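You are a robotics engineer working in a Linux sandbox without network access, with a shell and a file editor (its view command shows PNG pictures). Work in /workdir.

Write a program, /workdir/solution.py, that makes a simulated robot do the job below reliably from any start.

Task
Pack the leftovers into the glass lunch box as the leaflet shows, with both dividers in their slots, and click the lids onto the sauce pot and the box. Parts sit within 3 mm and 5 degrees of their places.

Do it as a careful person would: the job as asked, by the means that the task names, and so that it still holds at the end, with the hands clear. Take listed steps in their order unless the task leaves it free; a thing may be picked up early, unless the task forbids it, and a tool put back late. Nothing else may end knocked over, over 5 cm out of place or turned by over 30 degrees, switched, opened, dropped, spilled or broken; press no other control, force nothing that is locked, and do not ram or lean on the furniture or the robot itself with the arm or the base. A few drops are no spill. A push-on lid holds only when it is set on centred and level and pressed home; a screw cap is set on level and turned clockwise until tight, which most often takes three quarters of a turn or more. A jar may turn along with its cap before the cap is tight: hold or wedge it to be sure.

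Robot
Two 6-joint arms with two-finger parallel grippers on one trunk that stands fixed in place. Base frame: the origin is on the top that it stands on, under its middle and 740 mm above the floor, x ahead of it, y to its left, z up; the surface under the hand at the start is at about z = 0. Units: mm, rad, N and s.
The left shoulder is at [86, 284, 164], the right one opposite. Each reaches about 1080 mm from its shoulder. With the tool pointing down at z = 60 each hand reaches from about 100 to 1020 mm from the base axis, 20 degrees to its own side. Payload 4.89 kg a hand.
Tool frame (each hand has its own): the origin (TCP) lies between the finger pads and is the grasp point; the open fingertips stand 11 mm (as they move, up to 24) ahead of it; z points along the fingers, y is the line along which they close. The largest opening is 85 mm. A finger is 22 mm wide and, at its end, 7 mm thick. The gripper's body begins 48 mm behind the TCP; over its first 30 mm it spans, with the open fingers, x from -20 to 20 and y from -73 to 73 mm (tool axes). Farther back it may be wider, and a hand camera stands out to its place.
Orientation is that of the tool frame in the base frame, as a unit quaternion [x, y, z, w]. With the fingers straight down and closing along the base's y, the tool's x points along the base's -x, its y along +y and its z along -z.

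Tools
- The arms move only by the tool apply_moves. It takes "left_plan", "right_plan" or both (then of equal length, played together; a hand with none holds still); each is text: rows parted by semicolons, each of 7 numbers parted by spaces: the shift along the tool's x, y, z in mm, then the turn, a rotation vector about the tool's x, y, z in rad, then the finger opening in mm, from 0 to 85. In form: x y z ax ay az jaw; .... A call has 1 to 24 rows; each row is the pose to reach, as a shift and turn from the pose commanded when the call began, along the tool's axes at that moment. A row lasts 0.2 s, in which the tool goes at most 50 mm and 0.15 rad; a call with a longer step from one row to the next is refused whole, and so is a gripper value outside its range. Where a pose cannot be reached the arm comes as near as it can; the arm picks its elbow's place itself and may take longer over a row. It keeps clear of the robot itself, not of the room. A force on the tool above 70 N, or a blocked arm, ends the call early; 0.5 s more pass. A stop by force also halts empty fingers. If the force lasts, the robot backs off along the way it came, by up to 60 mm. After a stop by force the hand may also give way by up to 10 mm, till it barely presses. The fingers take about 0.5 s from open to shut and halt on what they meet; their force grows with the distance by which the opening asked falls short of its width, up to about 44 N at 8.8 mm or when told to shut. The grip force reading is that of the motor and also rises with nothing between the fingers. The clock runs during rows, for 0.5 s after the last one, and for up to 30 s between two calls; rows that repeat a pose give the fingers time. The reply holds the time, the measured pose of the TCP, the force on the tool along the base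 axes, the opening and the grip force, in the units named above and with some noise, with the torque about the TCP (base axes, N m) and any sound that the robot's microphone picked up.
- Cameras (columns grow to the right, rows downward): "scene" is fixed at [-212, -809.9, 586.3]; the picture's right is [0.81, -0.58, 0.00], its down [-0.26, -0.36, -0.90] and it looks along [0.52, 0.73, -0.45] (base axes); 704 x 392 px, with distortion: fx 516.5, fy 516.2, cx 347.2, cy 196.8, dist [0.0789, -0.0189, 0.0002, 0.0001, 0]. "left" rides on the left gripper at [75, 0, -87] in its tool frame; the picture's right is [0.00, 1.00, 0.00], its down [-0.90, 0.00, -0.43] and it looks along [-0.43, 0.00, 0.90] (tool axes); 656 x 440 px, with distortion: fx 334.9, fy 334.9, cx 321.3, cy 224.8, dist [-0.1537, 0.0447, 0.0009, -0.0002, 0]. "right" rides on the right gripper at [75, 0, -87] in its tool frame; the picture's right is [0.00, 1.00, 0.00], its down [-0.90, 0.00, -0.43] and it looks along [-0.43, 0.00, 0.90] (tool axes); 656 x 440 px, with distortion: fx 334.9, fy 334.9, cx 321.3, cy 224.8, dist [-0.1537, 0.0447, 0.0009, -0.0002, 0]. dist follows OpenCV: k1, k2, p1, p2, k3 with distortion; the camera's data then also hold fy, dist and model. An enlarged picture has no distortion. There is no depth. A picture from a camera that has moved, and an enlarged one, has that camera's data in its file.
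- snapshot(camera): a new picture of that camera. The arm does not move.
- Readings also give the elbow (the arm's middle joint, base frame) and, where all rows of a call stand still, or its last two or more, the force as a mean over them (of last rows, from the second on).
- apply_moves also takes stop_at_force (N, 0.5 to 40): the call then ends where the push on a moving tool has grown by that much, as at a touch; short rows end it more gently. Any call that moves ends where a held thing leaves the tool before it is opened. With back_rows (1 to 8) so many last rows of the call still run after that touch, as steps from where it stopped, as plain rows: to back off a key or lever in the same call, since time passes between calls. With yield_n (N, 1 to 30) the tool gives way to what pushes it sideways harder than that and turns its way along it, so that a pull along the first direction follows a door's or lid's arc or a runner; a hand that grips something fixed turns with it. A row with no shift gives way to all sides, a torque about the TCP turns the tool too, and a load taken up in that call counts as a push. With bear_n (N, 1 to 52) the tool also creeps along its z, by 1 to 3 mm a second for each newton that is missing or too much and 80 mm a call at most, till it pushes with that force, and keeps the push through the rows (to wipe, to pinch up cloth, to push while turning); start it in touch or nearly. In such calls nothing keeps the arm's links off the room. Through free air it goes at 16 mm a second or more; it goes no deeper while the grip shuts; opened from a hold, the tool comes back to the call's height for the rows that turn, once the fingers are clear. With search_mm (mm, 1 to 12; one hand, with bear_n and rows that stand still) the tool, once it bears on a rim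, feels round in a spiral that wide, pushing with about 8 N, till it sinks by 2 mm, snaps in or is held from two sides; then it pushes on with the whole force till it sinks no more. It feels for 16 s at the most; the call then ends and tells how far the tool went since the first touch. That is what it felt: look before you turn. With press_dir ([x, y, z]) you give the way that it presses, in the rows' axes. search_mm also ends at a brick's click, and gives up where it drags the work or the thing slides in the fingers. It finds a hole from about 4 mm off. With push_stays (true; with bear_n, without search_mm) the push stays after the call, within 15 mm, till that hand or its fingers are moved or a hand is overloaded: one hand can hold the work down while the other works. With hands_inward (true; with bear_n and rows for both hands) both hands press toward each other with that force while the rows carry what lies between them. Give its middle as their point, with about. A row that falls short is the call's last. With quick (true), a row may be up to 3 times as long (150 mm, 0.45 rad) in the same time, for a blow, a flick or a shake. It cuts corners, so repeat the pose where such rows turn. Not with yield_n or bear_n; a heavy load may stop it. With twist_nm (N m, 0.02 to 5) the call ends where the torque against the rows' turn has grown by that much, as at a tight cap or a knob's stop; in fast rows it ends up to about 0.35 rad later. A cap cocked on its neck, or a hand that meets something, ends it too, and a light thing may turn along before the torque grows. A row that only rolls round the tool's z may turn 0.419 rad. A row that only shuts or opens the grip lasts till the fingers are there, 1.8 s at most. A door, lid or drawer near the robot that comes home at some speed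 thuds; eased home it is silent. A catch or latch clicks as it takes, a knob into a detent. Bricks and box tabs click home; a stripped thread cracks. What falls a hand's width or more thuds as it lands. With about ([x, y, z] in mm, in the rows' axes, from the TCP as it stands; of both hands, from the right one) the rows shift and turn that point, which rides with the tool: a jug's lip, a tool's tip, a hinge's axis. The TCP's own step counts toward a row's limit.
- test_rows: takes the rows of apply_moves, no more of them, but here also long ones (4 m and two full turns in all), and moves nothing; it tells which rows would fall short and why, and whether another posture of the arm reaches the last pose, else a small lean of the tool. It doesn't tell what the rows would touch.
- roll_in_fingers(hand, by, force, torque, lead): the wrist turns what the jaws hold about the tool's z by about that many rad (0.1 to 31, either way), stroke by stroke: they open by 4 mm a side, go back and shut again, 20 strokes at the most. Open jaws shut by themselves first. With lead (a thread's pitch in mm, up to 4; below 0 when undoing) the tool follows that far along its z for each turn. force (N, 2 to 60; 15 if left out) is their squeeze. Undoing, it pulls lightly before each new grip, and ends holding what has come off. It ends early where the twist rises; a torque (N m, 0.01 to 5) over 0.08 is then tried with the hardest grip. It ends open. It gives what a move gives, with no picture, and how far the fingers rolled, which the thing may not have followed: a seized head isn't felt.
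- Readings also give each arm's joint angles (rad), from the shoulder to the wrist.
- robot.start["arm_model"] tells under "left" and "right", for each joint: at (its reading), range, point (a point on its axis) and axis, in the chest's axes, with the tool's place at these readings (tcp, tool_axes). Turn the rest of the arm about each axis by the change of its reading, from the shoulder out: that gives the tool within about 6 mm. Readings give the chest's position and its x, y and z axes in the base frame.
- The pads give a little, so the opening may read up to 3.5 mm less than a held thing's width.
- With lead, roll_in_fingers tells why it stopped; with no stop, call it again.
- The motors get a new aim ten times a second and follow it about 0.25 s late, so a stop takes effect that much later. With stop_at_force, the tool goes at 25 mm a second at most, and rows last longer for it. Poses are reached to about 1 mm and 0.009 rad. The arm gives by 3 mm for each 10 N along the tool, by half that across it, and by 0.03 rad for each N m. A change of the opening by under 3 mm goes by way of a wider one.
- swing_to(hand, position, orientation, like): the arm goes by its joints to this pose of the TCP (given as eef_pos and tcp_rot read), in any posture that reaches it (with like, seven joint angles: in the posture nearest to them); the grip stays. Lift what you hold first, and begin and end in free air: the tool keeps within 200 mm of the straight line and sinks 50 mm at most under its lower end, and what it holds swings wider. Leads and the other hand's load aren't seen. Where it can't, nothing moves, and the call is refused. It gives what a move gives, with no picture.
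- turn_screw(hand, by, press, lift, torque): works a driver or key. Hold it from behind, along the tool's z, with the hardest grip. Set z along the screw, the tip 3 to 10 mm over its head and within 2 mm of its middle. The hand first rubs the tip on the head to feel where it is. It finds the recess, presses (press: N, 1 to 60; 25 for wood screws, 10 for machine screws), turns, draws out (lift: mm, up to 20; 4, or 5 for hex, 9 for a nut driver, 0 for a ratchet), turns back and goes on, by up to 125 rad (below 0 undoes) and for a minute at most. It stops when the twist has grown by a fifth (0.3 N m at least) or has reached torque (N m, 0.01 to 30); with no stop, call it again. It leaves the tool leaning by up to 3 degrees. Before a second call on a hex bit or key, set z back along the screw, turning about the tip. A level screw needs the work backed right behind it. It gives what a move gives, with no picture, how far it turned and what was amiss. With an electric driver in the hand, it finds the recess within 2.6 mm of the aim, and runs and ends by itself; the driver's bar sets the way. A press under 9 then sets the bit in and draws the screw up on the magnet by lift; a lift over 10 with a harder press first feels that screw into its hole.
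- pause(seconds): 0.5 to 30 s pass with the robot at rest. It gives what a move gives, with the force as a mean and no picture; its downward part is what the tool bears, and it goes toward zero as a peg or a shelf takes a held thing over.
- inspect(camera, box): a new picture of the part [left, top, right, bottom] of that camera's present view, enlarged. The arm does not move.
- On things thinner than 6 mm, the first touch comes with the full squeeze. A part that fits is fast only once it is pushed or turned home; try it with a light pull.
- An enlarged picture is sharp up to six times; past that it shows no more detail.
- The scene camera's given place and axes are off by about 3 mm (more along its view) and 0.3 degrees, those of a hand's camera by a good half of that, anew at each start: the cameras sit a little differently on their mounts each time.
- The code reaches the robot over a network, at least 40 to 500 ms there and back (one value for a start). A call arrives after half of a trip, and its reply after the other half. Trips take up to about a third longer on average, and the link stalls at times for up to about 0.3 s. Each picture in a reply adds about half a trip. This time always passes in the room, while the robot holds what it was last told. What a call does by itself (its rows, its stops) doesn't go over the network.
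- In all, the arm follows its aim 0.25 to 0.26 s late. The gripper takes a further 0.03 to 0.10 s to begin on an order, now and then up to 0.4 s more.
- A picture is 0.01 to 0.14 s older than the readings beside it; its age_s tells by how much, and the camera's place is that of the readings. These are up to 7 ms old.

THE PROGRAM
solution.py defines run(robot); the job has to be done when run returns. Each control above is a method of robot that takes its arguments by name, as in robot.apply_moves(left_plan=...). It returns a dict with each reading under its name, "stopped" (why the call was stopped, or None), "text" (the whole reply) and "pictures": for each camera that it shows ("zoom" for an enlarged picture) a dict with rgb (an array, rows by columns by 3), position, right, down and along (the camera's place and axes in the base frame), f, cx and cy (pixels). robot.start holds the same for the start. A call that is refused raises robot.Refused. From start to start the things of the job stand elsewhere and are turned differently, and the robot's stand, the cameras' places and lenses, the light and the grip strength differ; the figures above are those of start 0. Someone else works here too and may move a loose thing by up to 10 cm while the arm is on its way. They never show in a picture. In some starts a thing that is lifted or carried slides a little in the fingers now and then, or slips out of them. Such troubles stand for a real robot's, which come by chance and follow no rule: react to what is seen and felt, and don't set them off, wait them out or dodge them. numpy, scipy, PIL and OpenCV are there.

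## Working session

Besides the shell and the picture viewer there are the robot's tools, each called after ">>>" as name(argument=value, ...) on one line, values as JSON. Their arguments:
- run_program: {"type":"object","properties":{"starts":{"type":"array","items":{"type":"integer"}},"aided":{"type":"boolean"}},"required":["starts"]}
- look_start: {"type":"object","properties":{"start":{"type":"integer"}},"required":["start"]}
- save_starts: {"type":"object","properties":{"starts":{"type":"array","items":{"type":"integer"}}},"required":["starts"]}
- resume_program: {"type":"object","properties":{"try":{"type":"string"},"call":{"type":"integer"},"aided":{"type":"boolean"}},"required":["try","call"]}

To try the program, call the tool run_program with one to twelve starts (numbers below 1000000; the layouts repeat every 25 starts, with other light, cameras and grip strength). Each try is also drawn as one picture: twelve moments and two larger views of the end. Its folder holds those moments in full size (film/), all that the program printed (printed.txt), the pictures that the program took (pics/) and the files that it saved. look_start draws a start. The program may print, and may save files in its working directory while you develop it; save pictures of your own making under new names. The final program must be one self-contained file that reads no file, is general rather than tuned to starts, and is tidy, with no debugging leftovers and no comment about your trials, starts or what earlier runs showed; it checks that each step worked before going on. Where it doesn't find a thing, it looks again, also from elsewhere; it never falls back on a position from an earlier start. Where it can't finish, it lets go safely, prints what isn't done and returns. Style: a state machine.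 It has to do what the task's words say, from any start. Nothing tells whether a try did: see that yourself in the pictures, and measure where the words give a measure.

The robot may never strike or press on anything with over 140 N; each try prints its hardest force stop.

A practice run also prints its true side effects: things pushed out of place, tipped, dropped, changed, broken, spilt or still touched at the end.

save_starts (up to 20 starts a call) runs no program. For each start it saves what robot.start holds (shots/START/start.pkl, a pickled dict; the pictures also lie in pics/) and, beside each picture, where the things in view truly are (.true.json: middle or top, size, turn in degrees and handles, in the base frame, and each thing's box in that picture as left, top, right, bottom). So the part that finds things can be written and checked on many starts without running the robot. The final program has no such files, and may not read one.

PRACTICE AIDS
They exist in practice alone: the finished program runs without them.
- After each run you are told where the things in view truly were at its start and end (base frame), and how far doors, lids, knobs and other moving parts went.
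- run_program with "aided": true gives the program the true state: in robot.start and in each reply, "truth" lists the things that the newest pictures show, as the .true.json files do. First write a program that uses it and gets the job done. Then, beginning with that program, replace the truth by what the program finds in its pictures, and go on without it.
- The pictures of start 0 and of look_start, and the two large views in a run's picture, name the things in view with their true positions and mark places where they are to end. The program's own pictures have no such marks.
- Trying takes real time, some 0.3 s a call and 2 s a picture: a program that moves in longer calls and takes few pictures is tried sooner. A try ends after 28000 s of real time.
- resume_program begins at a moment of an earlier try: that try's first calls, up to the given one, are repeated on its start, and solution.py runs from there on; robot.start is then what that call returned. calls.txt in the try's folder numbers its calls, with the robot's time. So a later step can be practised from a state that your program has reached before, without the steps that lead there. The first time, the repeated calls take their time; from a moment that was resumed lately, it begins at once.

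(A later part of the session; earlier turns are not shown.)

```bash
cd /workdir; ls; wc -l src/*.py; cat src/1_geometry.py
```

```text
dev
old
pics
runs
shots
solution.py
src
start0
  292 src/1_geometry.py
  363 src/2_vision.py
  272 src/3_motion.py
  265 src/4_scene.py
  426 src/5_job.py
   44 src/debug.py
 1662 total
"""Packs the leftovers into the glass lunch box as the leaflet shows, and clicks both lids on.

Lengths are in mm, angles in rad, forces in N. A pose is a 4 x 4 matrix, in the base frame unless said otherwise.
"""
import collections
import enum
import functools
import itertools
import re

import cv2
import numpy as np
from scipy import ndimage
from scipy.optimize import least_squares
from scipy.spatial import ConvexHull
from scipy.spatial.transform import Rotation

DEG = np.pi / 180


class Trouble(Exception):
    """A step did not go as planned."""


# ---------------------------------------------------------------------------------------------- frames

def frame(position=(0, 0, 0), axes=np.eye(3)):
    position, axes = np.asarray(position, float), np.asarray(axes, float)
    pose = np.zeros(np.broadcast_shapes(position.shape[:-1], axes.shape[:-2]) + (4, 4))
    pose[..., :3, :3], pose[..., :3, 3], pose[..., 3, 3] = axes, position, 1
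    return pose


def shift(x=0, y=0, z=0):
    return frame((x, y, z))


def turn(axis, angle):
    return frame(axes=Rotation.from_euler(axis, angle).as_matrix())


def twist(change):
    """The pose made of a shift and a rotation vector."""
    return frame(change[..., :3], Rotation.from_rotvec(change[..., 3:]).as_matrix())


def untwist(pose):
    return np.concatenate([pose[..., :3, 3], Rotation.from_matrix(pose[..., :3, :3]).as_rotvec()], -1)


def inverse(pose):
    return np.linalg.inv(pose)


def mapped(pose, points):
    """Points carried by one pose or by each of a stack of poses."""
    return np.asarray(points, float) @ np.swapaxes(pose[..., :3, :3], -1, -2) + pose[..., None, :3, 3]


def displaced(pose, change, axes=np.eye(3)):
    """The pose shifted, and turned about its own origin, along the given axes."""
    spin = Rotation.from_rotvec(change[..., 3:] @ axes.T).as_matrix()
    return frame(pose[..., :3, 3] + change[..., :3] @ axes.T, spin @ pose[..., :3, :3])


def length(vectors):
    return np.sqrt(np.sum(np.square(vectors), axis=-1))


def unit(vectors):
    return vectors / np.maximum(length(vectors), 1e-9)[..., None]


def apart(first, second):
    return length(first[..., :3, 3] - second[..., :3, 3])


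def heading(vector):
    return np.arctan2(vector[..., 1], vector[..., 0])


def tilt(pose):
    return np.arccos(np.clip(pose[2, 2], -1, 1))


def level(pose, height):
    """The pose set upright at the given height."""
    return shift(*pose[:2, 3], height) @ turn("z", heading(pose[:3, 1]) - 90 * DEG)


def pointing_down(yaw, pitch=0):
    """Tool axes: at yaw 0 the camera is on the robot's side of the hand; pitch leans the fingers toward it."""
    return turn("z", yaw) @ turn("y", np.pi + pitch)


class Solid:
    """A block with rounded upright edges, given by its pose and half sizes."""

    def __init__(self, pose, half, rounding=0):
        self.pose, self.half, self.rounding = pose, np.asarray(half, float), rounding

    @classmethod
    def spanning(cls, x, y, z, rounding=0):
        ends = np.array([x, y, z], float)
        return cls(frame(ends.mean(1)), np.ptp(ends, axis=1) / 2, rounding)

    @classmethod
    def bar(cls, start, end, half_x, half_y, rounding=0):
        start, end = np.asarray(start, float), np.asarray(end, float)
        along = unit(end - start)
        across = unit(np.cross(along, (1, 1e-3, 0)))
        axes = np.column_stack([np.cross(across, along), across, along])
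        return cls(frame((start + end) / 2, axes), (half_x, half_y, length(end - start) / 2), rounding)

    def carried(self, pose):
        return Solid(pose @ self.pose, self.half, self.rounding)

    def local(self, points):
        return (points - self.pose[:3, 3]) @ self.pose[:3, :3]

    def distance(self, points):
        """Signed distance of the points from the surface."""
        beyond = np.abs(self.local(points)) - self.half
        flat = beyond[..., :2] + self.rounding
        side = length(np.maximum(flat, 0)) + np.minimum(flat.max(-1), 0) - self.rounding
        end = beyond[..., 2]
        return np.hypot(np.maximum(side, 0), np.maximum(end, 0)) + np.minimum(np.maximum(side, end), 0)

    def hides(self, eye, points, margin):
        """Whether the block lies between the eye and each point."""
        start = self.local(eye)
        way = self.local(points) - start + 1e-9
        first, second = (-self.half - margin - start) / way, (self.half + margin - start) / way
        enter, leave = np.minimum(first, second).max(-1), np.maximum(first, second).min(-1)
        return (enter < leave) & (enter < 1) & (enter > 0)

    def skin(self, spacing, edges_only=False):
        """Points on the surface."""
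        ticks = [np.linspace(-half, half, int(np.ceil(2 * half / spacing)) + 1) for half in self.half]
        points = np.array(list(itertools.product(*ticks)))
        points = points[np.isclose(np.abs(points), self.half).sum(1) > edges_only]
        core = np.clip(points[:, :2], self.rounding - self.half[:2], self.half[:2] - self.rounding)
        out = points[:, :2] - core
        points[:, :2] = core + unit(out) * np.minimum(length(out), self.rounding)[:, None]
        return mapped(self.pose, points)


# ---------------------------------------------------------------------------------------------- things

class Colour(enum.IntEnum):
    PLAIN, OTHER, GLASS, TEAL, RED, YELLOW, BROWN, WOOD = range(8)


def rings(*levels):
    """Corner points of level rounded rectangles, each given as half length, half width, corner radius, height."""
    points = []
    for half_x, half_y, radius, z in levels:
        for quarter, signs in enumerate([(1, 1), (-1, 1), (-1, -1), (1, -1)]):
            middle = np.multiply(signs, (half_x - radius, half_y - radius))
            for angle in (quarter + np.linspace(0, 1, 9 if radius > 5 else 4)) * np.pi / 2:
                points.append([*(middle + radius * np.array([np.cos(angle), np.sin(angle)])), z])
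    return np.array(points)[np.unique(np.round(points, 3), axis=0, return_index=True)[1]]


def discs(*levels):
    return rings(*[(radius, radius, radius, z) for radius, z in levels])


def slab(half_x, half_y, radius, heights, bevels):
    """Corner points of a block with rounded edges; heights and bevels are those of its bottom and top."""
    steps = [(bevel * (1 - np.cos(angle)), height + way * bevel * (1 - np.sin(angle)))
             for height, bevel, way in zip(heights, bevels, (1, -1)) for angle in np.linspace(0, np.pi / 2, 4)]
    return rings(*[(half_x - inset, half_y - inset, radius - inset, z) for inset, z in steps])


class Kind:
    """Looks and bulk of a sort of thing, in a frame at its middle.

    hulls are its coloured convex parts, seen only through the window if it has one; solids are what it fills;
    rest is the height of its middle over what it stands on; twins are the turns that leave it unchanged, and
    a round kind is also unchanged by any turn about its z axis.
    """

    def __init__(self, name, colour, hulls, solids, rest, twins=(), is_round=False, window=None):
        self.name, self.colour, self.hulls, self.solids, self.rest = name, colour, hulls, solids, rest
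        self.is_round, self.window = is_round, window
        self.twins = turn("z", np.arange(0, 360, 10) * DEG) if is_round else np.stack([np.eye(4), *twins])
        self.radius = max(length(solid.skin(50)[:, :2]).max() for solid in solids)

    def patches(self):
        """Evenly spread points on the coloured surface, and their normals scaled by the area they stand for."""
        shells = [ConvexHull(hull) for hull in self.hulls]
        corners = np.concatenate([shell.points[shell.simplices] for shell in shells])
        normals = np.concatenate([shell.equations[:, :3] for shell in shells])
        areas = length(np.cross(corners[:, 1] - corners[:, 0], corners[:, 2] - corners[:, 0])) / 2
        dice = np.random.default_rng(0)
        faces = dice.choice(len(areas), 4000, p=areas / areas.sum())
        points = np.einsum("nk,nkd->nd", dice.dirichlet(np.ones(3), len(faces)), corners[faces])
        features = np.hstack([points, normals[faces] * self.radius / 4])
        chosen, gaps, owner = [], np.full(len(faces), np.inf), np.zeros(len(faces), int)
        for index in range(160):
            chosen.append(gaps.argmax())
            new_gaps = length(features - features[chosen[-1]])
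            owner[new_gaps < gaps], gaps = index, np.minimum(gaps, new_gaps)
        middles = np.array([points[owner == index].mean(0) for index in range(len(chosen))])
        return middles, normals[faces[chosen]] * (np.bincount(owner) * areas.sum() / len(faces))[:, None]


HALF_TURNS = [turn(axis, np.pi) for axis in "zxy"]
SHEET = shift(x=-96) @ turn("y", -62 * DEG)
BOX_FLOOR, BOX_RIM, PLATE_WELL, RACK_SLOT = 6, 60, 5, 24

BOX = Kind("lunch box", Colour.GLASS, [slab(96, 64, 12, (-30, 30), (5, 1.8))],
           [Solid.spanning((-92, 92), (-60, 60), (-30, -24))]
           + [Solid.spanning((92 * s, 96 * s), (-60, 60), (-30, 30)) for s in (1, -1)]
           + [Solid.spanning((-92, 92), (60 * s, 64 * s), (-30, 30)) for s in (1, -1)],
           30, HALF_TURNS[:1])
BOX_LID = Kind("box lid", Colour.TEAL, [slab(100, 68, 15.5, (-20.5, -6.5), (3, 2.3))],
               [Solid.spanning((-100, 100), (-68, 68), (-20.5, -6.5), 15),
                Solid.spanning((-42, 42), (-7, 7), (-6.5, 20.5))], 20.5, HALF_TURNS[:1])
DIVIDER = Kind("divider", Colour.TEAL, [slab(2, 58.8, 1.2, (-24.5, 24.5), (1.2, 1.2))],
               [Solid(np.eye(4), (2, 59, 24.5))], 24.5, HALF_TURNS)
CORNBREAD = Kind("cornbread", Colour.YELLOW, [slab(20, 38, 4, (-17, 17), (4, 4))],
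                 [Solid(np.eye(4), (20, 38, 17))], 17, HALF_TURNS)
MEATBALL = Kind("meatball", Colour.BROWN,
                [discs(*[(16.5 * np.cos(a), 15.7 * np.sin(a)) for a in np.linspace(-80, 80, 9) * DEG])],
                [Solid(np.eye(4), (16.5, 16.5, 8), 16.5), Solid(np.eye(4), (12, 12, 16), 12)], 16, is_round=True)
POT = Kind("sauce pot", Colour.RED, [discs((20.3, 12), (20.3, 12.2))], [Solid(np.eye(4), (22, 22, 18), 22)], 18,
           is_round=True, window=discs((20.2, 18.2)))
POT_LID = Kind("pot lid", Colour.RED, [slab(25, 25, 25, (-5.5, 5.5), (0.8, 0.8))],
               [Solid(np.eye(4), (25, 25, 5.5), 25)], 5.5, is_round=True)
BLOCK = Kind("drying block", Colour.WOOD, [rings((45, 35, 2, -12), (45, 35, 2, -6), (33, 35, 2, 10))],
             [Solid.spanning((-45, 45), (-35, 35), (-12, -6))]
             + [Solid.spanning((15 * s, 33 * s), (-35, 35), (-6, 12)) for s in (1, -1)], 12, HALF_TURNS[:1])
FULL_BLOCK = Kind("drying block with both dividers", Colour.TEAL,
                  [DIVIDER.hulls[0] + (RACK_SLOT * s, 0, 18.5) for s in (1, -1)], BLOCK.solids, 12)
PLATE = Kind("plate", Colour.PLAIN, [],
             [Solid.spanning((-90, 90), (-90, 90), (-9.5, -4.5), 90)]
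             + [Solid(turn("z", a) @ shift(x=96), (9, 13, 9.5)) for a in np.arange(0, 360, 15) * DEG], 9.5)
LEAFLET = Kind("leaflet", Colour.TEAL,
               [mapped(SHEET @ shift(up, left), rings((high, wide, 4, 0), (high, wide, 4, 0.2)))
                for up, left, high, wide in [(50, 135, 22, 32), (59, 0, 29, 44), (48, -136, 35, 50)]],
               [Solid(SHEET @ shift(150, 0, -2), (152, 212, 3)),
                Solid.bar((45, 0, 265), (96, 0, 0), 3, 212)], 0)


class Thing:
    """One thing on the table, with its pose as last seen, or None while it has to be looked for."""

    def __init__(self, kind):
        self.kind, self.pose = kind, None
        self.fallen = False

    def solids(self):
        return [] if self.pose is None else [solid.carried(self.pose) for solid in self.kind.solids]


# ---------------------------------------------------------------------------------------------- the hand's shape

CAMERA = shift(75, 0, -87) @ turn("y", -0.443) @ turn("z", 90 * DEG)


def fingertip(gap):
    """How far the fingertips stand ahead of the TCP."""
    return np.interp(gap, (15, 34, 50, 76, 85), (23.8, 22.7, 20.3, 14, 10.7))


def finger_solids(gap):
    tip, inner = fingertip(gap), gap / 2
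    knee = (0, np.interp(gap, (0, 85), (55, 63)), np.interp(gap, (0, 85), (-62, -86)))
    finger = [Solid.spanning((-11, 11), (inner, inner + 7), (tip - 38, tip)),
              Solid.spanning((-7, 7), (inner + 7, inner + 13), (tip - 38, tip - 6.5)),
              Solid.spanning((-7, 7), (inner + 7, inner + 22), (tip - 45, tip - 40)),
              Solid.bar((0, inner + 24, tip - 45), knee, 13, 7),
              Solid.bar((0, inner + 8, tip - 42), (0, 13, -77), 19.5, 6)]
    return finger + [solid.carried(HALF_TURNS[0]) for solid in finger]


def hand_solids(gap):
    return finger_solids(gap) + [Solid.spanning((-38, 38), (-42, 42), (-142, -66), 25),
                                 Solid.spanning((-62, -30), (-20, 20), (-142, -95)),
                                 Solid.spanning((35, 105), (-25, 25), (-125, -80))]


@functools.lru_cache(maxsize=None)
def hand_skin(gap, fine=False):
    """Points on the hand; if fine, they lie so close along the fingers' edges that no wall fits between them."""
    edges = [solid.skin(2, edges_only=True) for solid in finger_solids(gap) if fine]
    return np.concatenate([solid.skin(16) for solid in hand_solids(gap)] + edges)
```

```bash
cd /workdir; cat src/2_vision.py
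```

```text
# ---------------------------------------------------------------------------------------------- seeing

TABLE_X, TABLE_Y = np.arange(-30, 720, 5), np.arange(-555, 720, 5)
HUES = {Colour.GLASS: (135, 205, 0.042), Colour.TEAL: (150, 188, 0.2), Colour.RED: (-25, 13, 0.1),
        Colour.BROWN: (13, 40, 0.17), Colour.WOOD: (40, 78, 0.2), Colour.YELLOW: (45, 78, 0.48)}
TINTS = {Colour.GLASS: (-1, 0.6, 0.4), Colour.TEAL: (-1, 0.6, 0.4), Colour.RED: (1, -0.6, -0.4),
         Colour.YELLOW: (0.7, 0.3, -1), Colour.BROWN: (1, -0.4, -0.6)}
ROUGHNESS = {MEATBALL: 1.0, CORNBREAD: 0.5}


class Eye:
    """What is learnt about a hand's camera: how it sits on its mount and how it renders the plain table."""

    def __init__(self):
        self.offset, self.cast = np.eye(4), np.ones(3, np.float32)

    def balance(self, views):
        spots = np.array(list(itertools.product(range(150, 500, 8), range(-400, 400, 8), [0])), float)
        samples = np.concatenate([view.sample(view.rgb, spots)[view.sample(view.clear, spots) > 0] for view in views])
        shades = np.log((samples + 4) / (samples[:, 1:2] + 4))
        middle = np.median(shades, axis=0)
        for reach in (0.06, 0.04, 0.04):
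            middle = np.median(shades[length(shades - middle) < reach], axis=0)
        self.cast = np.exp(middle).astype(np.float32)


class View:
    """One picture freed of its lens distortion. screens are the parts of the robot that may hide things in it."""

    def __init__(self, picture, eye, screens):
        self.eye, self.screens, self.focal = eye, screens, picture["f"]
        axes = np.column_stack([picture["right"], picture["down"], picture["along"]])
        self.mount = frame(picture["position"], Rotation.from_matrix(axes).as_matrix())
        border = np.array([48, 32]) * ("dist" in picture)
        column, row = picture["cx"] - 0.5, picture["cy"] - 0.5
        self.centre = (column, row) + border
        lens = np.array([[self.focal, 0, column], [0, picture.get("fy", self.focal), row], [0, 0, 1]])
        ideal = np.array([[self.focal, 0, self.centre[0]], [0, self.focal, self.centre[1]], [0, 0, 1]])
        raw = np.asarray(picture["rgb"], np.float32)
        size = tuple(int(side) for side in raw.shape[1::-1] + 2 * border)
        warp = cv2.initUndistortRectifyMap(lens, np.asarray(picture.get("dist", np.zeros(5)), float), None, ideal,
                                           size, cv2.CV_32FC1)
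        self.rgb = cv2.GaussianBlur(cv2.remap(raw, *warp, cv2.INTER_LINEAR), (0, 0), 0.7)
        inside = cv2.remap(np.ones(raw.shape[:2], np.uint8), *warp, cv2.INTER_NEAREST)
        self.clear = cv2.erode(inside, np.ones((7, 7), np.uint8), borderValue=0)
        for solid in screens:
            self.blank(self.clear, solid.skin(60), 6)
        self.unclaimed, self.slack = self.clear.copy(), 0.25

    @property
    def pose(self):
        return self.mount @ self.eye.offset

    def depth(self, points):
        return (points - self.pose[:3, 3]) @ self.pose[:3, 2]

    def project(self, points):
        seen = (points - self.pose[:3, 3]) @ self.pose[:3, :3]
        return self.centre + self.focal * seen[..., :2] / np.maximum(seen[..., 2:], 1)

    def sample(self, image, points):
        """The image's pixels at points in the room; the border's pixels for points out of view."""
        pixels = np.clip(self.project(points) + 0.5, 0, np.array(image.shape[1::-1]) - 1).astype(int)
        return image[pixels[..., 1], pixels[..., 0]]

    def blank(self, mask, points, margin):
        points = points[self.depth(points) > 20]
        if len(points) > 2:
            outline = cv2.convexHull(np.round(self.project(points)).astype(np.int32))
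            cv2.fillConvexPoly(mask, outline, 0)
            cv2.polylines(mask, [outline], True, 0, 2 * margin)

    def claim(self, thing):
        """Marks the pixels of a thing as explained, so that nothing else is found in them."""
        parts = [thing.kind.solids[0].skin(60)] if thing.kind is LEAFLET else thing.kind.hulls
        for part in parts:
            self.blank(self.unclaimed, mapped(thing.pose, part), 2)

    def colours(self):
        """Each pixel's colour, told by its hue, which glare leaves as it is."""
        rgb = self.rgb / self.eye.cast
        rgb = np.where(np.ptp(rgb, axis=2, keepdims=True) < 16, cv2.blur(rgb, (3, 3)), rgb)
        hue = (np.arctan2(rgb[..., 1] - rgb[..., 2], rgb[..., 0] - rgb[..., 1]) / DEG + 90) % 360 - 90
        value = rgb.max(2)
        strength = np.ptp(rgb, axis=2) / (value + 8)
        colours = np.full(hue.shape, Colour.PLAIN, np.uint8)
        colours[(value < 0.3 * np.percentile(value[self.clear > 0], 80)) | (strength > 0.2)] = Colour.OTHER
        for colour, (lowest, highest, least) in HUES.items():
            colours[(hue > lowest) & (hue <= highest) & (strength > least)] = colour
        return colours

    def evidence(self, colour):
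        """Per pixel: 1 for that colour, -1 for background, near 0 for what might hide it."""
        weights = np.full(len(Colour), -0.1, np.float32)
        weights[[Colour.PLAIN, Colour.GLASS]] = -1
        weights[colour] = 1
        return cv2.blur(weights[self.colours], (3, 3)) * self.unclaimed


def silhouettes(view, kind, pose):
    """The convex outlines that bound a thing's colour in a view: corner pixels, corners in the room, side normals."""
    outlines = []
    for part in [kind.hulls[0]] + ([] if kind.window is None else [kind.window]):
        points = mapped(pose, part)
        pixels = view.project(points)
        order = cv2.convexHull(pixels.astype(np.float32), returnPoints=False)[:, 0]
        sides = np.roll(pixels[order], -1, axis=0) - pixels[order]
        outlines.append((pixels[order], points[order], unit(sides[:, ::-1] * (1, -1))))
    return outlines


def beyond(outlines, pixels):
    """How many pixels each point lies outside the outlines."""
    return np.max([(pixels @ normals.T - np.sum(corners * normals, 1)).max(1) for corners, _, normals in outlines], 0)


class Trace:
    """The edge points of a thing that a view shows within reach of where a pose puts them."""

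    def __init__(self, view, kind, pose, reach, screens):
        self.view, self.kind, self.pixels, self.weights, self.expected = view, kind, np.zeros((0, 2)), 1, 0
        self.scale = view.depth(pose[:3, 3]) / view.focal
        if view.depth(mapped(pose, kind.hulls[0])).min() < 20:
            return
        outlines = silhouettes(view, kind, pose)
        points, normals = (np.concatenate(part) for part in zip(*map(self.stations, outlines)))
        keep = (view.sample(view.clear, points) > 0) & (beyond(outlines, view.project(points)) < 0.2)
        for solid in [*view.screens, *screens]:
            keep &= ~solid.hides(view.pose[:3, 3], points, 0.5)
        if keep.any():
            self.scan(view.project(points[keep]), normals[keep], min(max(reach / self.scale, 2.5), 80))

    @staticmethod
    def stations(outline):
        corners, points, normals = outline
        ends = np.concatenate([[0], np.cumsum(length(np.roll(corners, -1, axis=0) - corners))])
        count = int(np.clip(ends[-1] / 2, 24, 240))
        place = np.interp((np.arange(count) + 0.5) / count * ends[-1], ends, np.arange(len(ends)))
        side = np.minimum(place.astype(int), len(corners) - 1)
        return points[side] + (np.roll(points, -1, axis=0) - points)[side] * (place - side)[:, None], normals[side]

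    def scan(self, starts, normals, reach):
        view, colour = self.view, self.kind.colour
        steps = np.arange(-round(2 * reach) - 8, round(2 * reach) + 9) / 2
        lines = (starts[:, None] + normals[:, None] * steps[:, None]).astype(np.float32)
        aside = normals[:, None, ::-1].astype(np.float32) * np.float32((1, -1))

        def along(image):
            image = image.astype(np.float32)
            return np.mean([cv2.remap(image, lines + k * aside, None, cv2.INTER_LINEAR) for k in (-1, 0, 1)], 0)

        rgb = along(view.rgb) / view.eye.cast
        tint = rgb @ TINTS[colour]
        strength = ndimage.uniform_filter1d(tint / (rgb.max(2) + 8), 3)
        cool = (Colour.GLASS, Colour.TEAL)
        member = along(np.isin(view.colours, cool if colour in cool else colour))
        inner = ndimage.maximum_filter1d(strength * (member > 0.6), 9, origin=4)
        outer = ndimage.minimum_filter1d(strength, 9, origin=-4)
        slope = -ndimage.gaussian_filter1d(strength, 1.2, order=1)
        peak = (slope >= np.roll(slope, 1, 1)) & (slope > np.roll(slope, -1, 1)) & (np.abs(steps) <= reach)
        ends = (inner - outer > (0.035 if colour is Colour.GLASS else 0.08)) & (outer < 0.6 * inner)
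        merit = slope * (peak & ends & (along(view.clear) > 0.99)) * np.exp(-0.5 * (steps / reach) ** 2)
        rows = np.flatnonzero(merit.max(1) > 0)
        best = merit[rows].argmax(1)
        across = tint[rows[:, None], best[:, None] + np.arange(-3, 6)]
        filled = (across - across[:, -1:]) / np.maximum(across[:, :1] - across[:, -1:], 1)
        offsets = steps[best] - 1.9 + np.clip(filled, 0, 1).sum(1) / 2
        self.pixels = starts[rows] + normals[rows] * offsets[:, None]
        self.weights = 0.5 / np.sqrt(1 + np.sum(normals[rows] @ normals[rows].T > 0.9, axis=1) / 8)
        runs_on = along(view.colours == colour)[:, np.abs(steps) <= 3].min(1) > 0.3
        runs_on[rows] = False
        self.expected = np.count_nonzero(~runs_on)

    def misfit(self, pose):
        """Distances of the edge points from the outline, in units of their usual scatter."""
        if not len(self.pixels):
            return np.zeros(0)
        scatter = np.hypot(0.4, max(ROUGHNESS.get(self.kind, 0), self.view.slack) / self.scale)
        return beyond(silhouettes(self.view, self.kind, pose), self.pixels) / scatter

    def residuals(self, pose):
        """The points along one side err together, so they share their weight."""
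        return self.weights * tempered(self.misfit(pose))


def tempered(misfit):
    """Residuals whose squares sum to a loss that allows for outliers."""
    return 2 * np.sign(misfit) * np.sqrt(np.log1p(misfit ** 2 / 4))


def refine(kind, guess, views, doubt, screens=(), axes=np.eye(3), reach=10):
    """Fits a thing's outline to the views. doubt holds the spreads of its shifts and turns along the axes.

    Returns the pose and the share of the visible outline that agrees with it, or None if too little is visible.
    """
    doubt = np.asarray(doubt, float)
    basis = np.diag(doubt)[doubt > 0]
    change = np.zeros(len(basis))

    def pose_at(values):
        return displaced(guess, values @ basis, axes)

    for span in (reach, reach / 2, 2.5, 2):
        traces = [Trace(view, kind, pose_at(change), span + ROUGHNESS.get(kind, 0), screens) for view in views]
        if sum(trace.expected for trace in traces) < 16:
            return guess, None

        def residuals(values):
            pose = pose_at(values)
            return np.concatenate([tempered(values), *(trace.residuals(pose) for trace in traces)])

        change = least_squares(residuals, change, method="lm", max_nfev=100, xtol=1e-4, ftol=1e-4).x
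    agreeing = sum(np.count_nonzero(np.abs(trace.misfit(pose_at(change))) < 2.5) for trace in traces)
    return pose_at(change), agreeing / sum(trace.expected for trace in traces)


class Search:
    """Looks for the pose in which a kind of thing covers most of its colour in the views.

    It looks all over the table, or within reach of a pose.
    """

    def __init__(self, kind, views, around=np.eye(4), reach=np.inf):
        self.kind, self.views, self.around, self.reach = kind, views, around, reach
        self.maps = [view.evidence(kind.colour) for view in views]
        self.dice = np.random.default_rng(0)

    def cover(self, poses):
        """For each pose, the areas of its silhouettes that fall on its colour and on background."""
        points, normals = self.kind.patches
        points, normals = mapped(poses, points), normals @ np.swapaxes(poses[:, :3, :3], 1, 2)
        hit, miss = np.zeros((2, len(poses)))
        for view, evidence in zip(self.views, self.maps):
            if view.sample(view.clear, points[::8, ::8]).any():
                depth = np.maximum(view.depth(points), 20)
                facing = np.abs(np.einsum("nmd,nmd->nm", normals, points - view.pose[:3, 3]))
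                votes = view.sample(evidence, points) * facing / depth ** 3 * depth.mean() ** 2 / 2
                hit, miss = hit + np.maximum(votes, 0).sum(1), miss - np.minimum(votes, 0).sum(1)
        return hit, miss

    def seeds(self, count=5):
        """The places where the views agree best on the colour."""
        points, normals = self.kind.patches
        middle = points.mean(0)
        grid = np.stack(np.meshgrid(TABLE_X, TABLE_Y, [self.kind.rest + middle[2]], indexing="ij"), -1)[:, :, 0]
        votes = sum(np.maximum(view.sample(evidence, grid), -0.2) for view, evidence in zip(self.views, self.maps))
        votes = ndimage.gaussian_filter(np.maximum(votes, 0), np.sqrt(length(normals).sum()) / 40)
        votes[length(grid - self.around[:3, 3]) > self.reach] = 0
        peaks = np.argwhere((votes == ndimage.maximum_filter(votes, 7)) & (votes > 0.1))
        peaks = sorted(map(tuple, peaks), key=lambda peak: -votes[peak])[:count]
        return [frame(grid[peak] - middle) for peak in peaks]

    def anneal(self, poses, spread, rounds):
        spread = np.asarray(spread, float)
        for _ in range(rounds):
            hit, miss = self.cover(poses)
            elite = poses[np.argsort(miss - hit)[:16]]
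            spread = spread * 0.08 ** (1 / rounds)
            offspring = displaced(np.repeat(elite, 8, axis=0), self.dice.normal(size=(8 * len(elite), 6)) * spread)
            poses = np.concatenate([elite, offspring])
        return poses[0]

    def scattered(self, pose, spread, count):
        return displaced(pose, self.dice.uniform(-1, 1, (count, 6)) * spread)

    def candidates(self, any_way_up):
        size = self.kind.radius
        for seed in self.seeds():
            if self.kind is LEAFLET:
                yield self.anneal(self.scattered(seed, (25, 180, 0, 0, 0, 0.2), 600), (10, 15, 0, 0, 0, 0.06), 8)
                continue
            rise = 3 * (self.kind in (MEATBALL, CORNBREAD))
            lean = [np.eye(4)] + any_way_up * [turn("y", 90 * DEG)]
            for stance in lean:
                lowest = min(mapped(stance, solid.skin(50))[:, 2].min() for solid in self.kind.solids)
                start = shift(*seed[:2, 3], BOX_FLOOR * (self.kind is DIVIDER and stance is lean[0]) - lowest) @ stance
                yield self.anneal(self.scattered(start, (size / 4, size / 4, 0, 0, 0, np.pi), 400),
                                  (size / 6, size / 6, rise, 0, 0, 0.2), 8)
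            if any_way_up:
                poses = self.scattered(shift(z=15) @ seed, (size / 2, size / 2, 35, 0, 0, 0), 2000)
                poses[:, :3, :3] = Rotation.random(len(poses), self.dice).as_matrix()
                yield self.anneal(poses, (size / 5, size / 5, size / 4, 0.3, 0.3, 0.3), 20)

    def best(self, any_way_up=False):
        """The most convincing poses, best first."""
        typical = length(self.kind.patches[1]).sum() / 4
        rated = []
        for pose in self.candidates(any_way_up):
            (hit,), (miss,) = self.cover(pose[None])
            if hit > 0.5 * typical and hit > 2 * miss:
                rated.append((hit - miss, pose))
            log('   cand', self.kind.name, pose[:3, 3].round(), round(hit / typical, 2), round(miss / typical, 2), level=2)  #D
        rated.sort(key=lambda entry: -entry[0])
        return [pose for merit, pose in rated if merit > 0.8 * rated[0][0]]


def table_map(view, image, height, xs, ys):
    """An image of a view laid onto a level plane, with the mask of where that is valid."""
    grid = np.stack(np.meshgrid(xs, ys, [height], indexing="ij"), -1)[:, :, 0]
    pixels = view.project(grid).astype(np.float32)
    valid = cv2.erode(view.sample(view.unclaimed, grid), np.ones((5, 5), np.uint8))
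    return cv2.remap(image, pixels, None, cv2.INTER_LINEAR), valid


def find_plate(views):
    """The plate is as pale as the table, so it is found by the circle of its rim."""
    xs, ys = np.arange(-60, 760, 2.), np.arange(-600, 760, 2.)
    around = np.stack(np.meshgrid(*[np.arange(-112, 113, 2.)] * 2, indexing="ij"), -1)
    rim = np.exp(-0.5 * ((length(around) - 105) / 1.5) ** 2)
    rim = rim / rim.sum() * np.exp(2j * heading(around))
    edges, seen = 0, 0
    for view in views:
        shade, valid = table_map(view, np.log(view.rgb[..., 1] + 4), 2 * PLATE.rest, xs, ys)
        slope = np.gradient(shade, axis=0) + 1j * np.gradient(shade, axis=1)
        edges, seen = edges + valid * slope ** 2 / (np.abs(slope) ** 2 + 0.02 ** 2), seen + valid
    edges = edges / np.maximum(seen, 2)
    votes = cv2.filter2D(edges.real, -1, rim.real) + cv2.filter2D(edges.imag, -1, rim.imag)
    row, column = np.unravel_index(votes.argmax(), votes.shape)
    log('   plate', votes.max().round(2), level=2)  #D
    return shift(xs[row], ys[column], PLATE.rest) if votes.max() > 0.3 else None


def find_wall(views, facing, extent):
    """The wall behind the table's edge in a direction, found by the dark seam along that edge."""
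    outward, sideways = np.arange(480, 900, 2.), np.arange(*extent, 4.)
    best, wall = 0.01, None
    for yaw in facing + np.arange(-6, 6.1, 0.5) * DEG:
        grid = mapped(turn("z", yaw), np.stack(np.meshgrid(outward, sideways, [0], indexing="ij"), -1)[:, :, 0])
        fall, seen = 0, 0
        for view in views:
            shade = np.log(view.sample(view.rgb[..., 2], grid) + 4)
            valid = cv2.erode(view.sample(view.unclaimed, grid), np.ones((7, 1), np.uint8))
            fall = fall + (valid * np.clip(-ndimage.gaussian_filter1d(shade, 1, axis=0, order=1), -0.04, 0.04)).sum(1)
            seen = seen + valid.sum(1)
        fall = fall / np.maximum(seen, 100)
        if fall.max() > best:
            best, wall = fall.max(), turn("z", yaw) @ shift(outward[fall.argmax()])
    log('   wall', round(best, 3), wall is not None and (length(wall[:3, 3]), heading(wall[:3, 0]) / DEG), level=2)  #D
    return None if wall is None else Solid(wall @ shift(200), (200, 2000, 2000))


def calibrate(eyes, box_pose, views, screens):
    """Finds how the cameras sit on their mounts, and where the box is, from views of it from several sides."""
    spread = np.array([1.4, 1.4, 2.8, 0.0025, 0.0025, 0.0025])
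    values = np.zeros(3 + 6 * len(eyes))

    def adopt(values):
        for eye, error in zip(eyes, values[3:].reshape(-1, 6)):
            eye.offset = twist(error * spread)
        return displaced(box_pose, np.array([5 * values[0], 5 * values[1], 0, 0, 0, 0.05 * values[2]]))

    for reach in (8, 3, 2):
        traces = [Trace(view, BOX, adopt(values), reach, screens) for view in views]

        def residuals(values):
            pose = adopt(values)
            return np.concatenate([values, *(trace.residuals(pose) for trace in traces)])

        values = least_squares(residuals, values, method="lm", max_nfev=200, xtol=1e-4, ftol=1e-5).x
    return adopt(values)
```

```bash
cd /workdir; cat src/3_motion.py
```

```text
# ---------------------------------------------------------------------------------------------- moving

UPPER_ARM, FOREARM, WRIST, HAND = 425, 392, 100, 242
SHOULDER_INSET, ELBOW_INSET, HAND_INSET = 138, 7, 134
UP = np.array([0., 0, 1])
STAND = [Solid.spanning((-54, 54), (-54, 54), (0, 90), 54), Solid.spanning((-118, 78), (-38, 38), (85, 108)),
         Solid.bar((0, 0, 100), (-200, 0, 920), 18, 18, 18)]


def raised(pose, height):
    return shift(z=height) @ pose


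def backed(tool, distance):
    return tool @ shift(z=-distance)


def straight(start, end, step):
    """Poses from after start up to end, no more than a row apart."""
    change = untwist(inverse(start) @ end)
    count = max(1, int(np.ceil(max(length(change[:3]) / step, length(change[3:]) / 0.13))))
    return start @ twist(np.outer(np.arange(1, count + 1) / count, change))


def distance_from_segment(points, start, end):
    way = (end - start)[:, None]
    offset = points - start[:, None]
    share = np.clip(np.sum(offset * way, -1) / np.sum(way * way, -1), 0, 1)
    return length(offset - share[..., None] * way)


def room(points, radii, solids, ample=60.):
    """For each of a stack of sphere sets, its least distance from the solids, counted up to what is ample."""
    least, radii = np.full(len(points), ample), np.broadcast_to(radii, points.shape[:2])
    margin = ample + radii.max()
    low, high = points.min((0, 1)), points.max((0, 1))
    for solid in solids:
        middle, reach = solid.pose[:3, 3], np.abs(solid.pose[:3, :3]) @ solid.half + margin
        if np.all(middle + reach > low) and np.all(middle - reach < high):
            near = np.logical_and.reduce([np.abs(points[..., k] - middle[k]) < reach[k] for k in range(3)])
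            np.minimum.at(least, np.nonzero(near)[0], solid.distance(points[near]) - radii[near])
    return least


class Rig:
    """The robot, its two arms and its latest readings."""

    def __init__(self, robot):
        self.robot, self.reading, self.sounds = robot, robot.start, ""
        self.arms = left, right = Arm(self, "left", 1), Arm(self, "right", -1)
        left.other, right.other = right, left

    def move(self, **order):
        self.reading = self.robot.apply_moves(**order)
        self.sounds += str(self.reading.get("heard", ""))
        log_move(self, order)  #D
        return self.reading["stopped"]


class Arm:
    """One arm with its hand and camera. load is the thing it holds, and grip that thing's pose in the tool frame."""

    def __init__(self, rig, name, side):
        self.rig, self.name, self.side, self.eye = rig, name, side, Eye()
        model = rig.reading["arm_model"][name]
        self.base = np.add(model["point"][0], rig.reading["chest position"])
        self.limits = np.delete(model["range"], 2, axis=0)
        self.jaw = min(self.gap, 85)
        self.other = self.load = self.grip = self.width = None
        self.watching = False

    @property
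    def tool(self):
        reading = self.rig.reading
        return frame(reading[self.name + "_eef_pos"], Rotation.from_quat(reading[self.name + "_tcp_rot"]).as_matrix())

    @property
    def gap(self):
        return self.rig.reading[self.name + "_finger_gap"]

    @property
    def force(self):
        return np.array(self.rig.reading.get(self.name + "_mean force", self.rig.reading[self.name + "_force"]))

    def holding(self):
        """Whether the fingers stand on something as wide as they were meant to grip."""
        return max(self.jaw + 1, self.width - 5.5) < self.gap < self.width + 4

    # -- kinematics

    def wrist_axes(self, position, pointing):
        """The wrist's middle, the arm's outward and leftward directions, and the axis of the last joint but one."""
        hub = position - HAND * pointing
        reach = np.maximum(length((hub - self.base)[..., :2]), HAND_INSET)
        bearing = heading(hub - self.base) + self.side * np.arcsin(HAND_INSET / reach)
        outward = np.stack([np.cos(bearing), np.sin(bearing), 0 * bearing], -1)
        leftward = np.cross(UP, outward)
        return hub, outward, leftward, unit(np.cross(pointing, leftward))

    def posture(self, tools):
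        """For a stack of tool poses: the joint angles, and the links as start, end and radius."""
        pointing = tools[:, :3, 2]
        hub, outward, leftward, axis = self.wrist_axes(tools[:, :3, 3], pointing)
        wrist = hub - WRIST * axis
        ahead, above = np.sum((wrist - self.base) * outward, -1), wrist[:, 2] - self.base[2]
        stretch = (ahead ** 2 + above ** 2 - UPPER_ARM ** 2 - FOREARM ** 2) / (2 * UPPER_ARM * FOREARM)
        bend = np.arccos(np.clip(stretch, -1, 1))
        lean = np.arctan2(ahead, above) - np.arctan2(FOREARM * np.sin(bend), UPPER_ARM + FOREARM * np.cos(bend))
        droop = np.arctan2(-axis[:, 2], np.sum(axis * outward, -1))
        sway = np.arcsin(np.clip(np.sum(pointing * leftward, -1), -1, 1))
        roll = np.arctan2(-np.sum(tools[:, :3, 0] * np.cross(axis, pointing), -1), -np.sum(tools[:, :3, 0] * axis, -1))
        joints = np.column_stack([-self.side * heading(outward), lean, bend, lean + bend - droop,
                                  np.pi / 2 + self.side * sway, self.side * roll])
        inward = -self.side * leftward
        elbow = self.base + UPPER_ARM * (np.sin(lean)[:, None] * outward + np.cos(lean)[:, None] * UP)
        forearm_end = wrist - (HAND_INSET - ELBOW_INSET) * inward
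        return joints, [(self.base + SHOULDER_INSET * inward, elbow + SHOULDER_INSET * inward, 56),
                        (elbow + SHOULDER_INSET * inward, elbow + ELBOW_INSET * inward, 58),
                        (elbow + ELBOW_INSET * inward, forearm_end, 42),
                        (forearm_end - 20 * inward, wrist, 42), (wrist - 20 * axis, hub, 42),
                        (hub - 20 * pointing, hub + 100 * pointing, 42)]

    def roll(self, tool):
        return self.posture(tool[None])[0][0, 5]

    def trunk(self):
        """The arm's foot and shoulder as they stand now."""
        shoulder = self.posture(self.tool[None])[1][0][0][0]
        return [Solid.bar(self.base * (1, 1, 0), self.base * (1, 1, 0.25), 76, 76, 76),
                Solid.bar(self.base * (1, 1, 0), self.base + 70 * UP, 62, 62, 62),
                Solid.bar(self.base, self.base + 1.5 * (shoulder - self.base), 62, 62, 62)]

    def solids(self):
        links = [Solid.bar(start[0] - radius * unit(end - start)[0], end[0] + radius * unit(end - start)[0],
                           radius, radius, radius) for start, end, radius in self.posture(self.tool[None])[1]]
        return self.trunk() + links + [solid.carried(self.tool) for solid in hand_solids(self.gap)]

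    def arm_room(self, tools, solids):
        """For each tool pose, how far the links stay from the solids and the hand from the arm; -99 if out of reach."""
        joints, links = self.posture(tools)
        spheres = [(start + share * (end - start), radius) for start, end, radius in links
                   for share in np.linspace(0, 1, int(length(end - start)[0] / 40) + 2)]
        centres, radii = np.stack([centre for centre, _ in spheres], 1), np.array([radius for _, radius in spheres])
        least = np.minimum(room(centres, radii, solids), (centres[..., 2] - radii).min(1))
        hand = np.concatenate([mapped(tools, [(0, 0, -10), (0, 35, -65), (0, -35, -65), (72, 0, -100)]),
                               centres[:, -10:]], 1)
        base = np.broadcast_to(self.base, (len(tools), 3))
        for start, end, radius in [(base * (1, 1, 0), base, 70), (base, links[0][0], 72), links[0]]:
            least = np.minimum(least, distance_from_segment(hand, start, end).min(1) - radius - 42)
        bent = np.abs(joints[:, 4] - np.pi / 2) < 70 * DEG
        inside = np.all((joints > self.limits[:, 0] + 0.1) & (joints < self.limits[:, 1] - 0.1), axis=1)
        return np.where(inside & bent, least, -99)

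    def free_room(self, tools, solids):
        """Like arm_room, for the whole arm with its open hand and its load."""
        points = [hand_skin(85)]
        if self.load:
            points += [mapped(self.grip, solid.skin(25)) for solid in self.load.kind.solids]
        return np.minimum(self.arm_room(tools, solids), room(mapped(tools, np.concatenate(points)), 0, solids))

    def sweep(self, start, end, step):
        """Poses along the straight line from start to end that roll the wrist the way its range allows."""
        first, last = self.roll(start), self.roll(end)
        count = max(1, int(np.ceil(apart(start, end) / step)))
        while True:
            share = np.linspace(0, 1, count + 1)[:, None]
            position = start[:3, 3] + share * (end[:3, 3] - start[:3, 3])
            pointing = unit(start[:3, 2] + share * (end[:3, 2] - start[:3, 2]))
            axis, roll = self.wrist_axes(position, pointing)[3], self.side * (first + share * (last - first))
            front = -axis * np.cos(roll) - np.cross(axis, pointing) * np.sin(roll)
            poses = frame(position, np.stack([front, np.cross(pointing, front), pointing], -1))
            widest = length(untwist(inverse(poses[:-1]) @ poses[1:])[:, 3:]).max()
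            if widest < 0.135 or count > 200:
                return poses[1:]
            count = int(np.ceil(count * widest / 0.13))

    def route(self, goal, solids):
        """The corners of a clear way to the goal, or None."""
        start = self.tool
        needed = min(12, *(self.free_room(np.stack([start, goal]), solids) - 2))
        halfway = self.sweep(start, goal, 20)
        halfway = halfway[len(halfway) // 2]
        heights = [max(start[2, 3], goal[2, 3]) + extra for extra in (0, 70, 170)]
        detours = [[]] + [[frame((x, self.side * y, max(heights[0], z)), halfway[:3, :3])]
                          for z in (0, 320) for x, y in ((360, 230), (440, 330), (300, 60))]
        ways = [[goal]] + [[raised(start, height - start[2, 3]), *detour, raised(goal, height - goal[2, 3]), goal]
                           for detour in detours for height in heights] + [[*detour, goal] for detour in detours[1:]]
        for way in ways:
            if all(self.free_room(self.sweep(a, b, 20), solids).min() >= needed for a, b in zip([start, *way], way)):
                return way
        return None

    # -- orders

    def rows(self, poses, jaw):
        changes = untwist(inverse(self.tool) @ poses)
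        for before, spin in zip(changes[:, 3:], changes[1:, 3:]):
            if length(spin - before) > np.pi:
                spin -= 2 * np.pi * unit(spin)
        return {self.name + "_plan": "; ".join(" ".join(f"{v:.4f}" for v in (*change, jaw)) for change in changes)}

    def can_reach(self, tools):
        """Whether the robot itself agrees that the tool can go through these poses."""
        way = self.sweep(self.tool, tools[0], 45)
        way = way[np.linspace(0, len(way) - 1, min(len(way), 10)).astype(int)]
        verdict = self.rig.robot.test_rows(**self.rows(np.concatenate([way, tools]), self.jaw))["text"]
        log('   test', verdict[:260])  #D
        short = re.search(r"would fall short: row ([\d, ]+)", verdict)
        return not short or max(map(int, re.findall(r"\d+", short.group(1)))) < len(way)

    def send(self, poses, jaw=None, **options):
        """Moves the tool through the poses. Returns whether a touch ended the move."""
        self.jaw, self.watching = self.jaw if jaw is None else jaw, False
        for batch in np.array_split(poses, np.ceil(len(poses) / 21)):
            if apart(self.tool, batch[0]) > 49:
                raise Trouble(f"the {self.name} arm fell short")
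            stopped = self.rig.move(**self.rows(batch, self.jaw), **options)
            if self.load:
                self.load.pose = self.tool @ self.grip
            if stopped and "as much as was asked" in stopped:
                return True
            if stopped:
                raise Trouble(stopped)
        return False

    def travel(self, goal, solids, jaw=None):
        """Goes to the goal through free air."""
        way = self.route(goal, solids + self.other.solids())
        if way is None:
            raise Trouble(f"the {self.name} arm has no clear way")
        poses = [self.sweep(a, b, 32 if self.load else 42) for a, b in zip([self.tool, *way], way)]
        self.send(np.concatenate([*poses, [goal]]), jaw)
        if apart(self.tool, goal) > 10:
            raise Trouble(f"the {self.name} arm fell short")

    def slide(self, goal, step=20, jaw=None):
        self.send(np.concatenate([straight(self.tool, goal, step), [goal]]), jaw)

    def settle(self, goal, within=0.45):
        """Takes out what the last move left between the tool and the goal."""
        for _ in range(4):
            error = untwist(inverse(goal) @ self.tool)
            if length(error * (1, 1, 0.3, 40, 40, 50)) < within:
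                return
            self.slide(goal)

    def feel(self, goal, step=5, force=4):
        """Goes straight toward the goal. Returns whether it touched something on the way."""
        return self.send(straight(self.tool, goal, step), stop_at_force=force)

    def set_jaw(self, jaw):
        self.send(np.stack([self.tool] * 3), jaw)

    def look(self, around=None):
        """A picture from the hand's camera, enlarged around the given points if there are any."""
        screens = [solid.carried(self.tool) for solid in finger_solids(self.gap)]
        screens += STAND + self.solids()[:4] + self.other.solids()
        if around is None:
            picture = self.rig.robot.snapshot(camera=self.name)["pictures"][self.name]
        else:
            lens = self.rig.robot.start["pictures"][self.name]
            seen = mapped(inverse(self.tool @ CAMERA), around)
            pixels = (lens["cx"], lens["cy"]) + lens["f"] * seen[:, :2] / seen[:, 2:]
            size = np.array(lens["rgb"].shape[1::-1])
            half = size * np.clip((np.ptp(pixels, axis=0) / size).max() * 0.6, 0.14, 0.5)
            middle = np.clip((pixels.min(0) + pixels.max(0)) / 2, half, size - half)
            box = [int(edge) for edge in (*(middle - half), *(middle + half))]
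            picture = self.rig.robot.inspect(camera=self.name, box=box)["pictures"]["zoom"]
        log_picture(self, picture, screens)  #D
        return View(picture, self.eye, screens)
```

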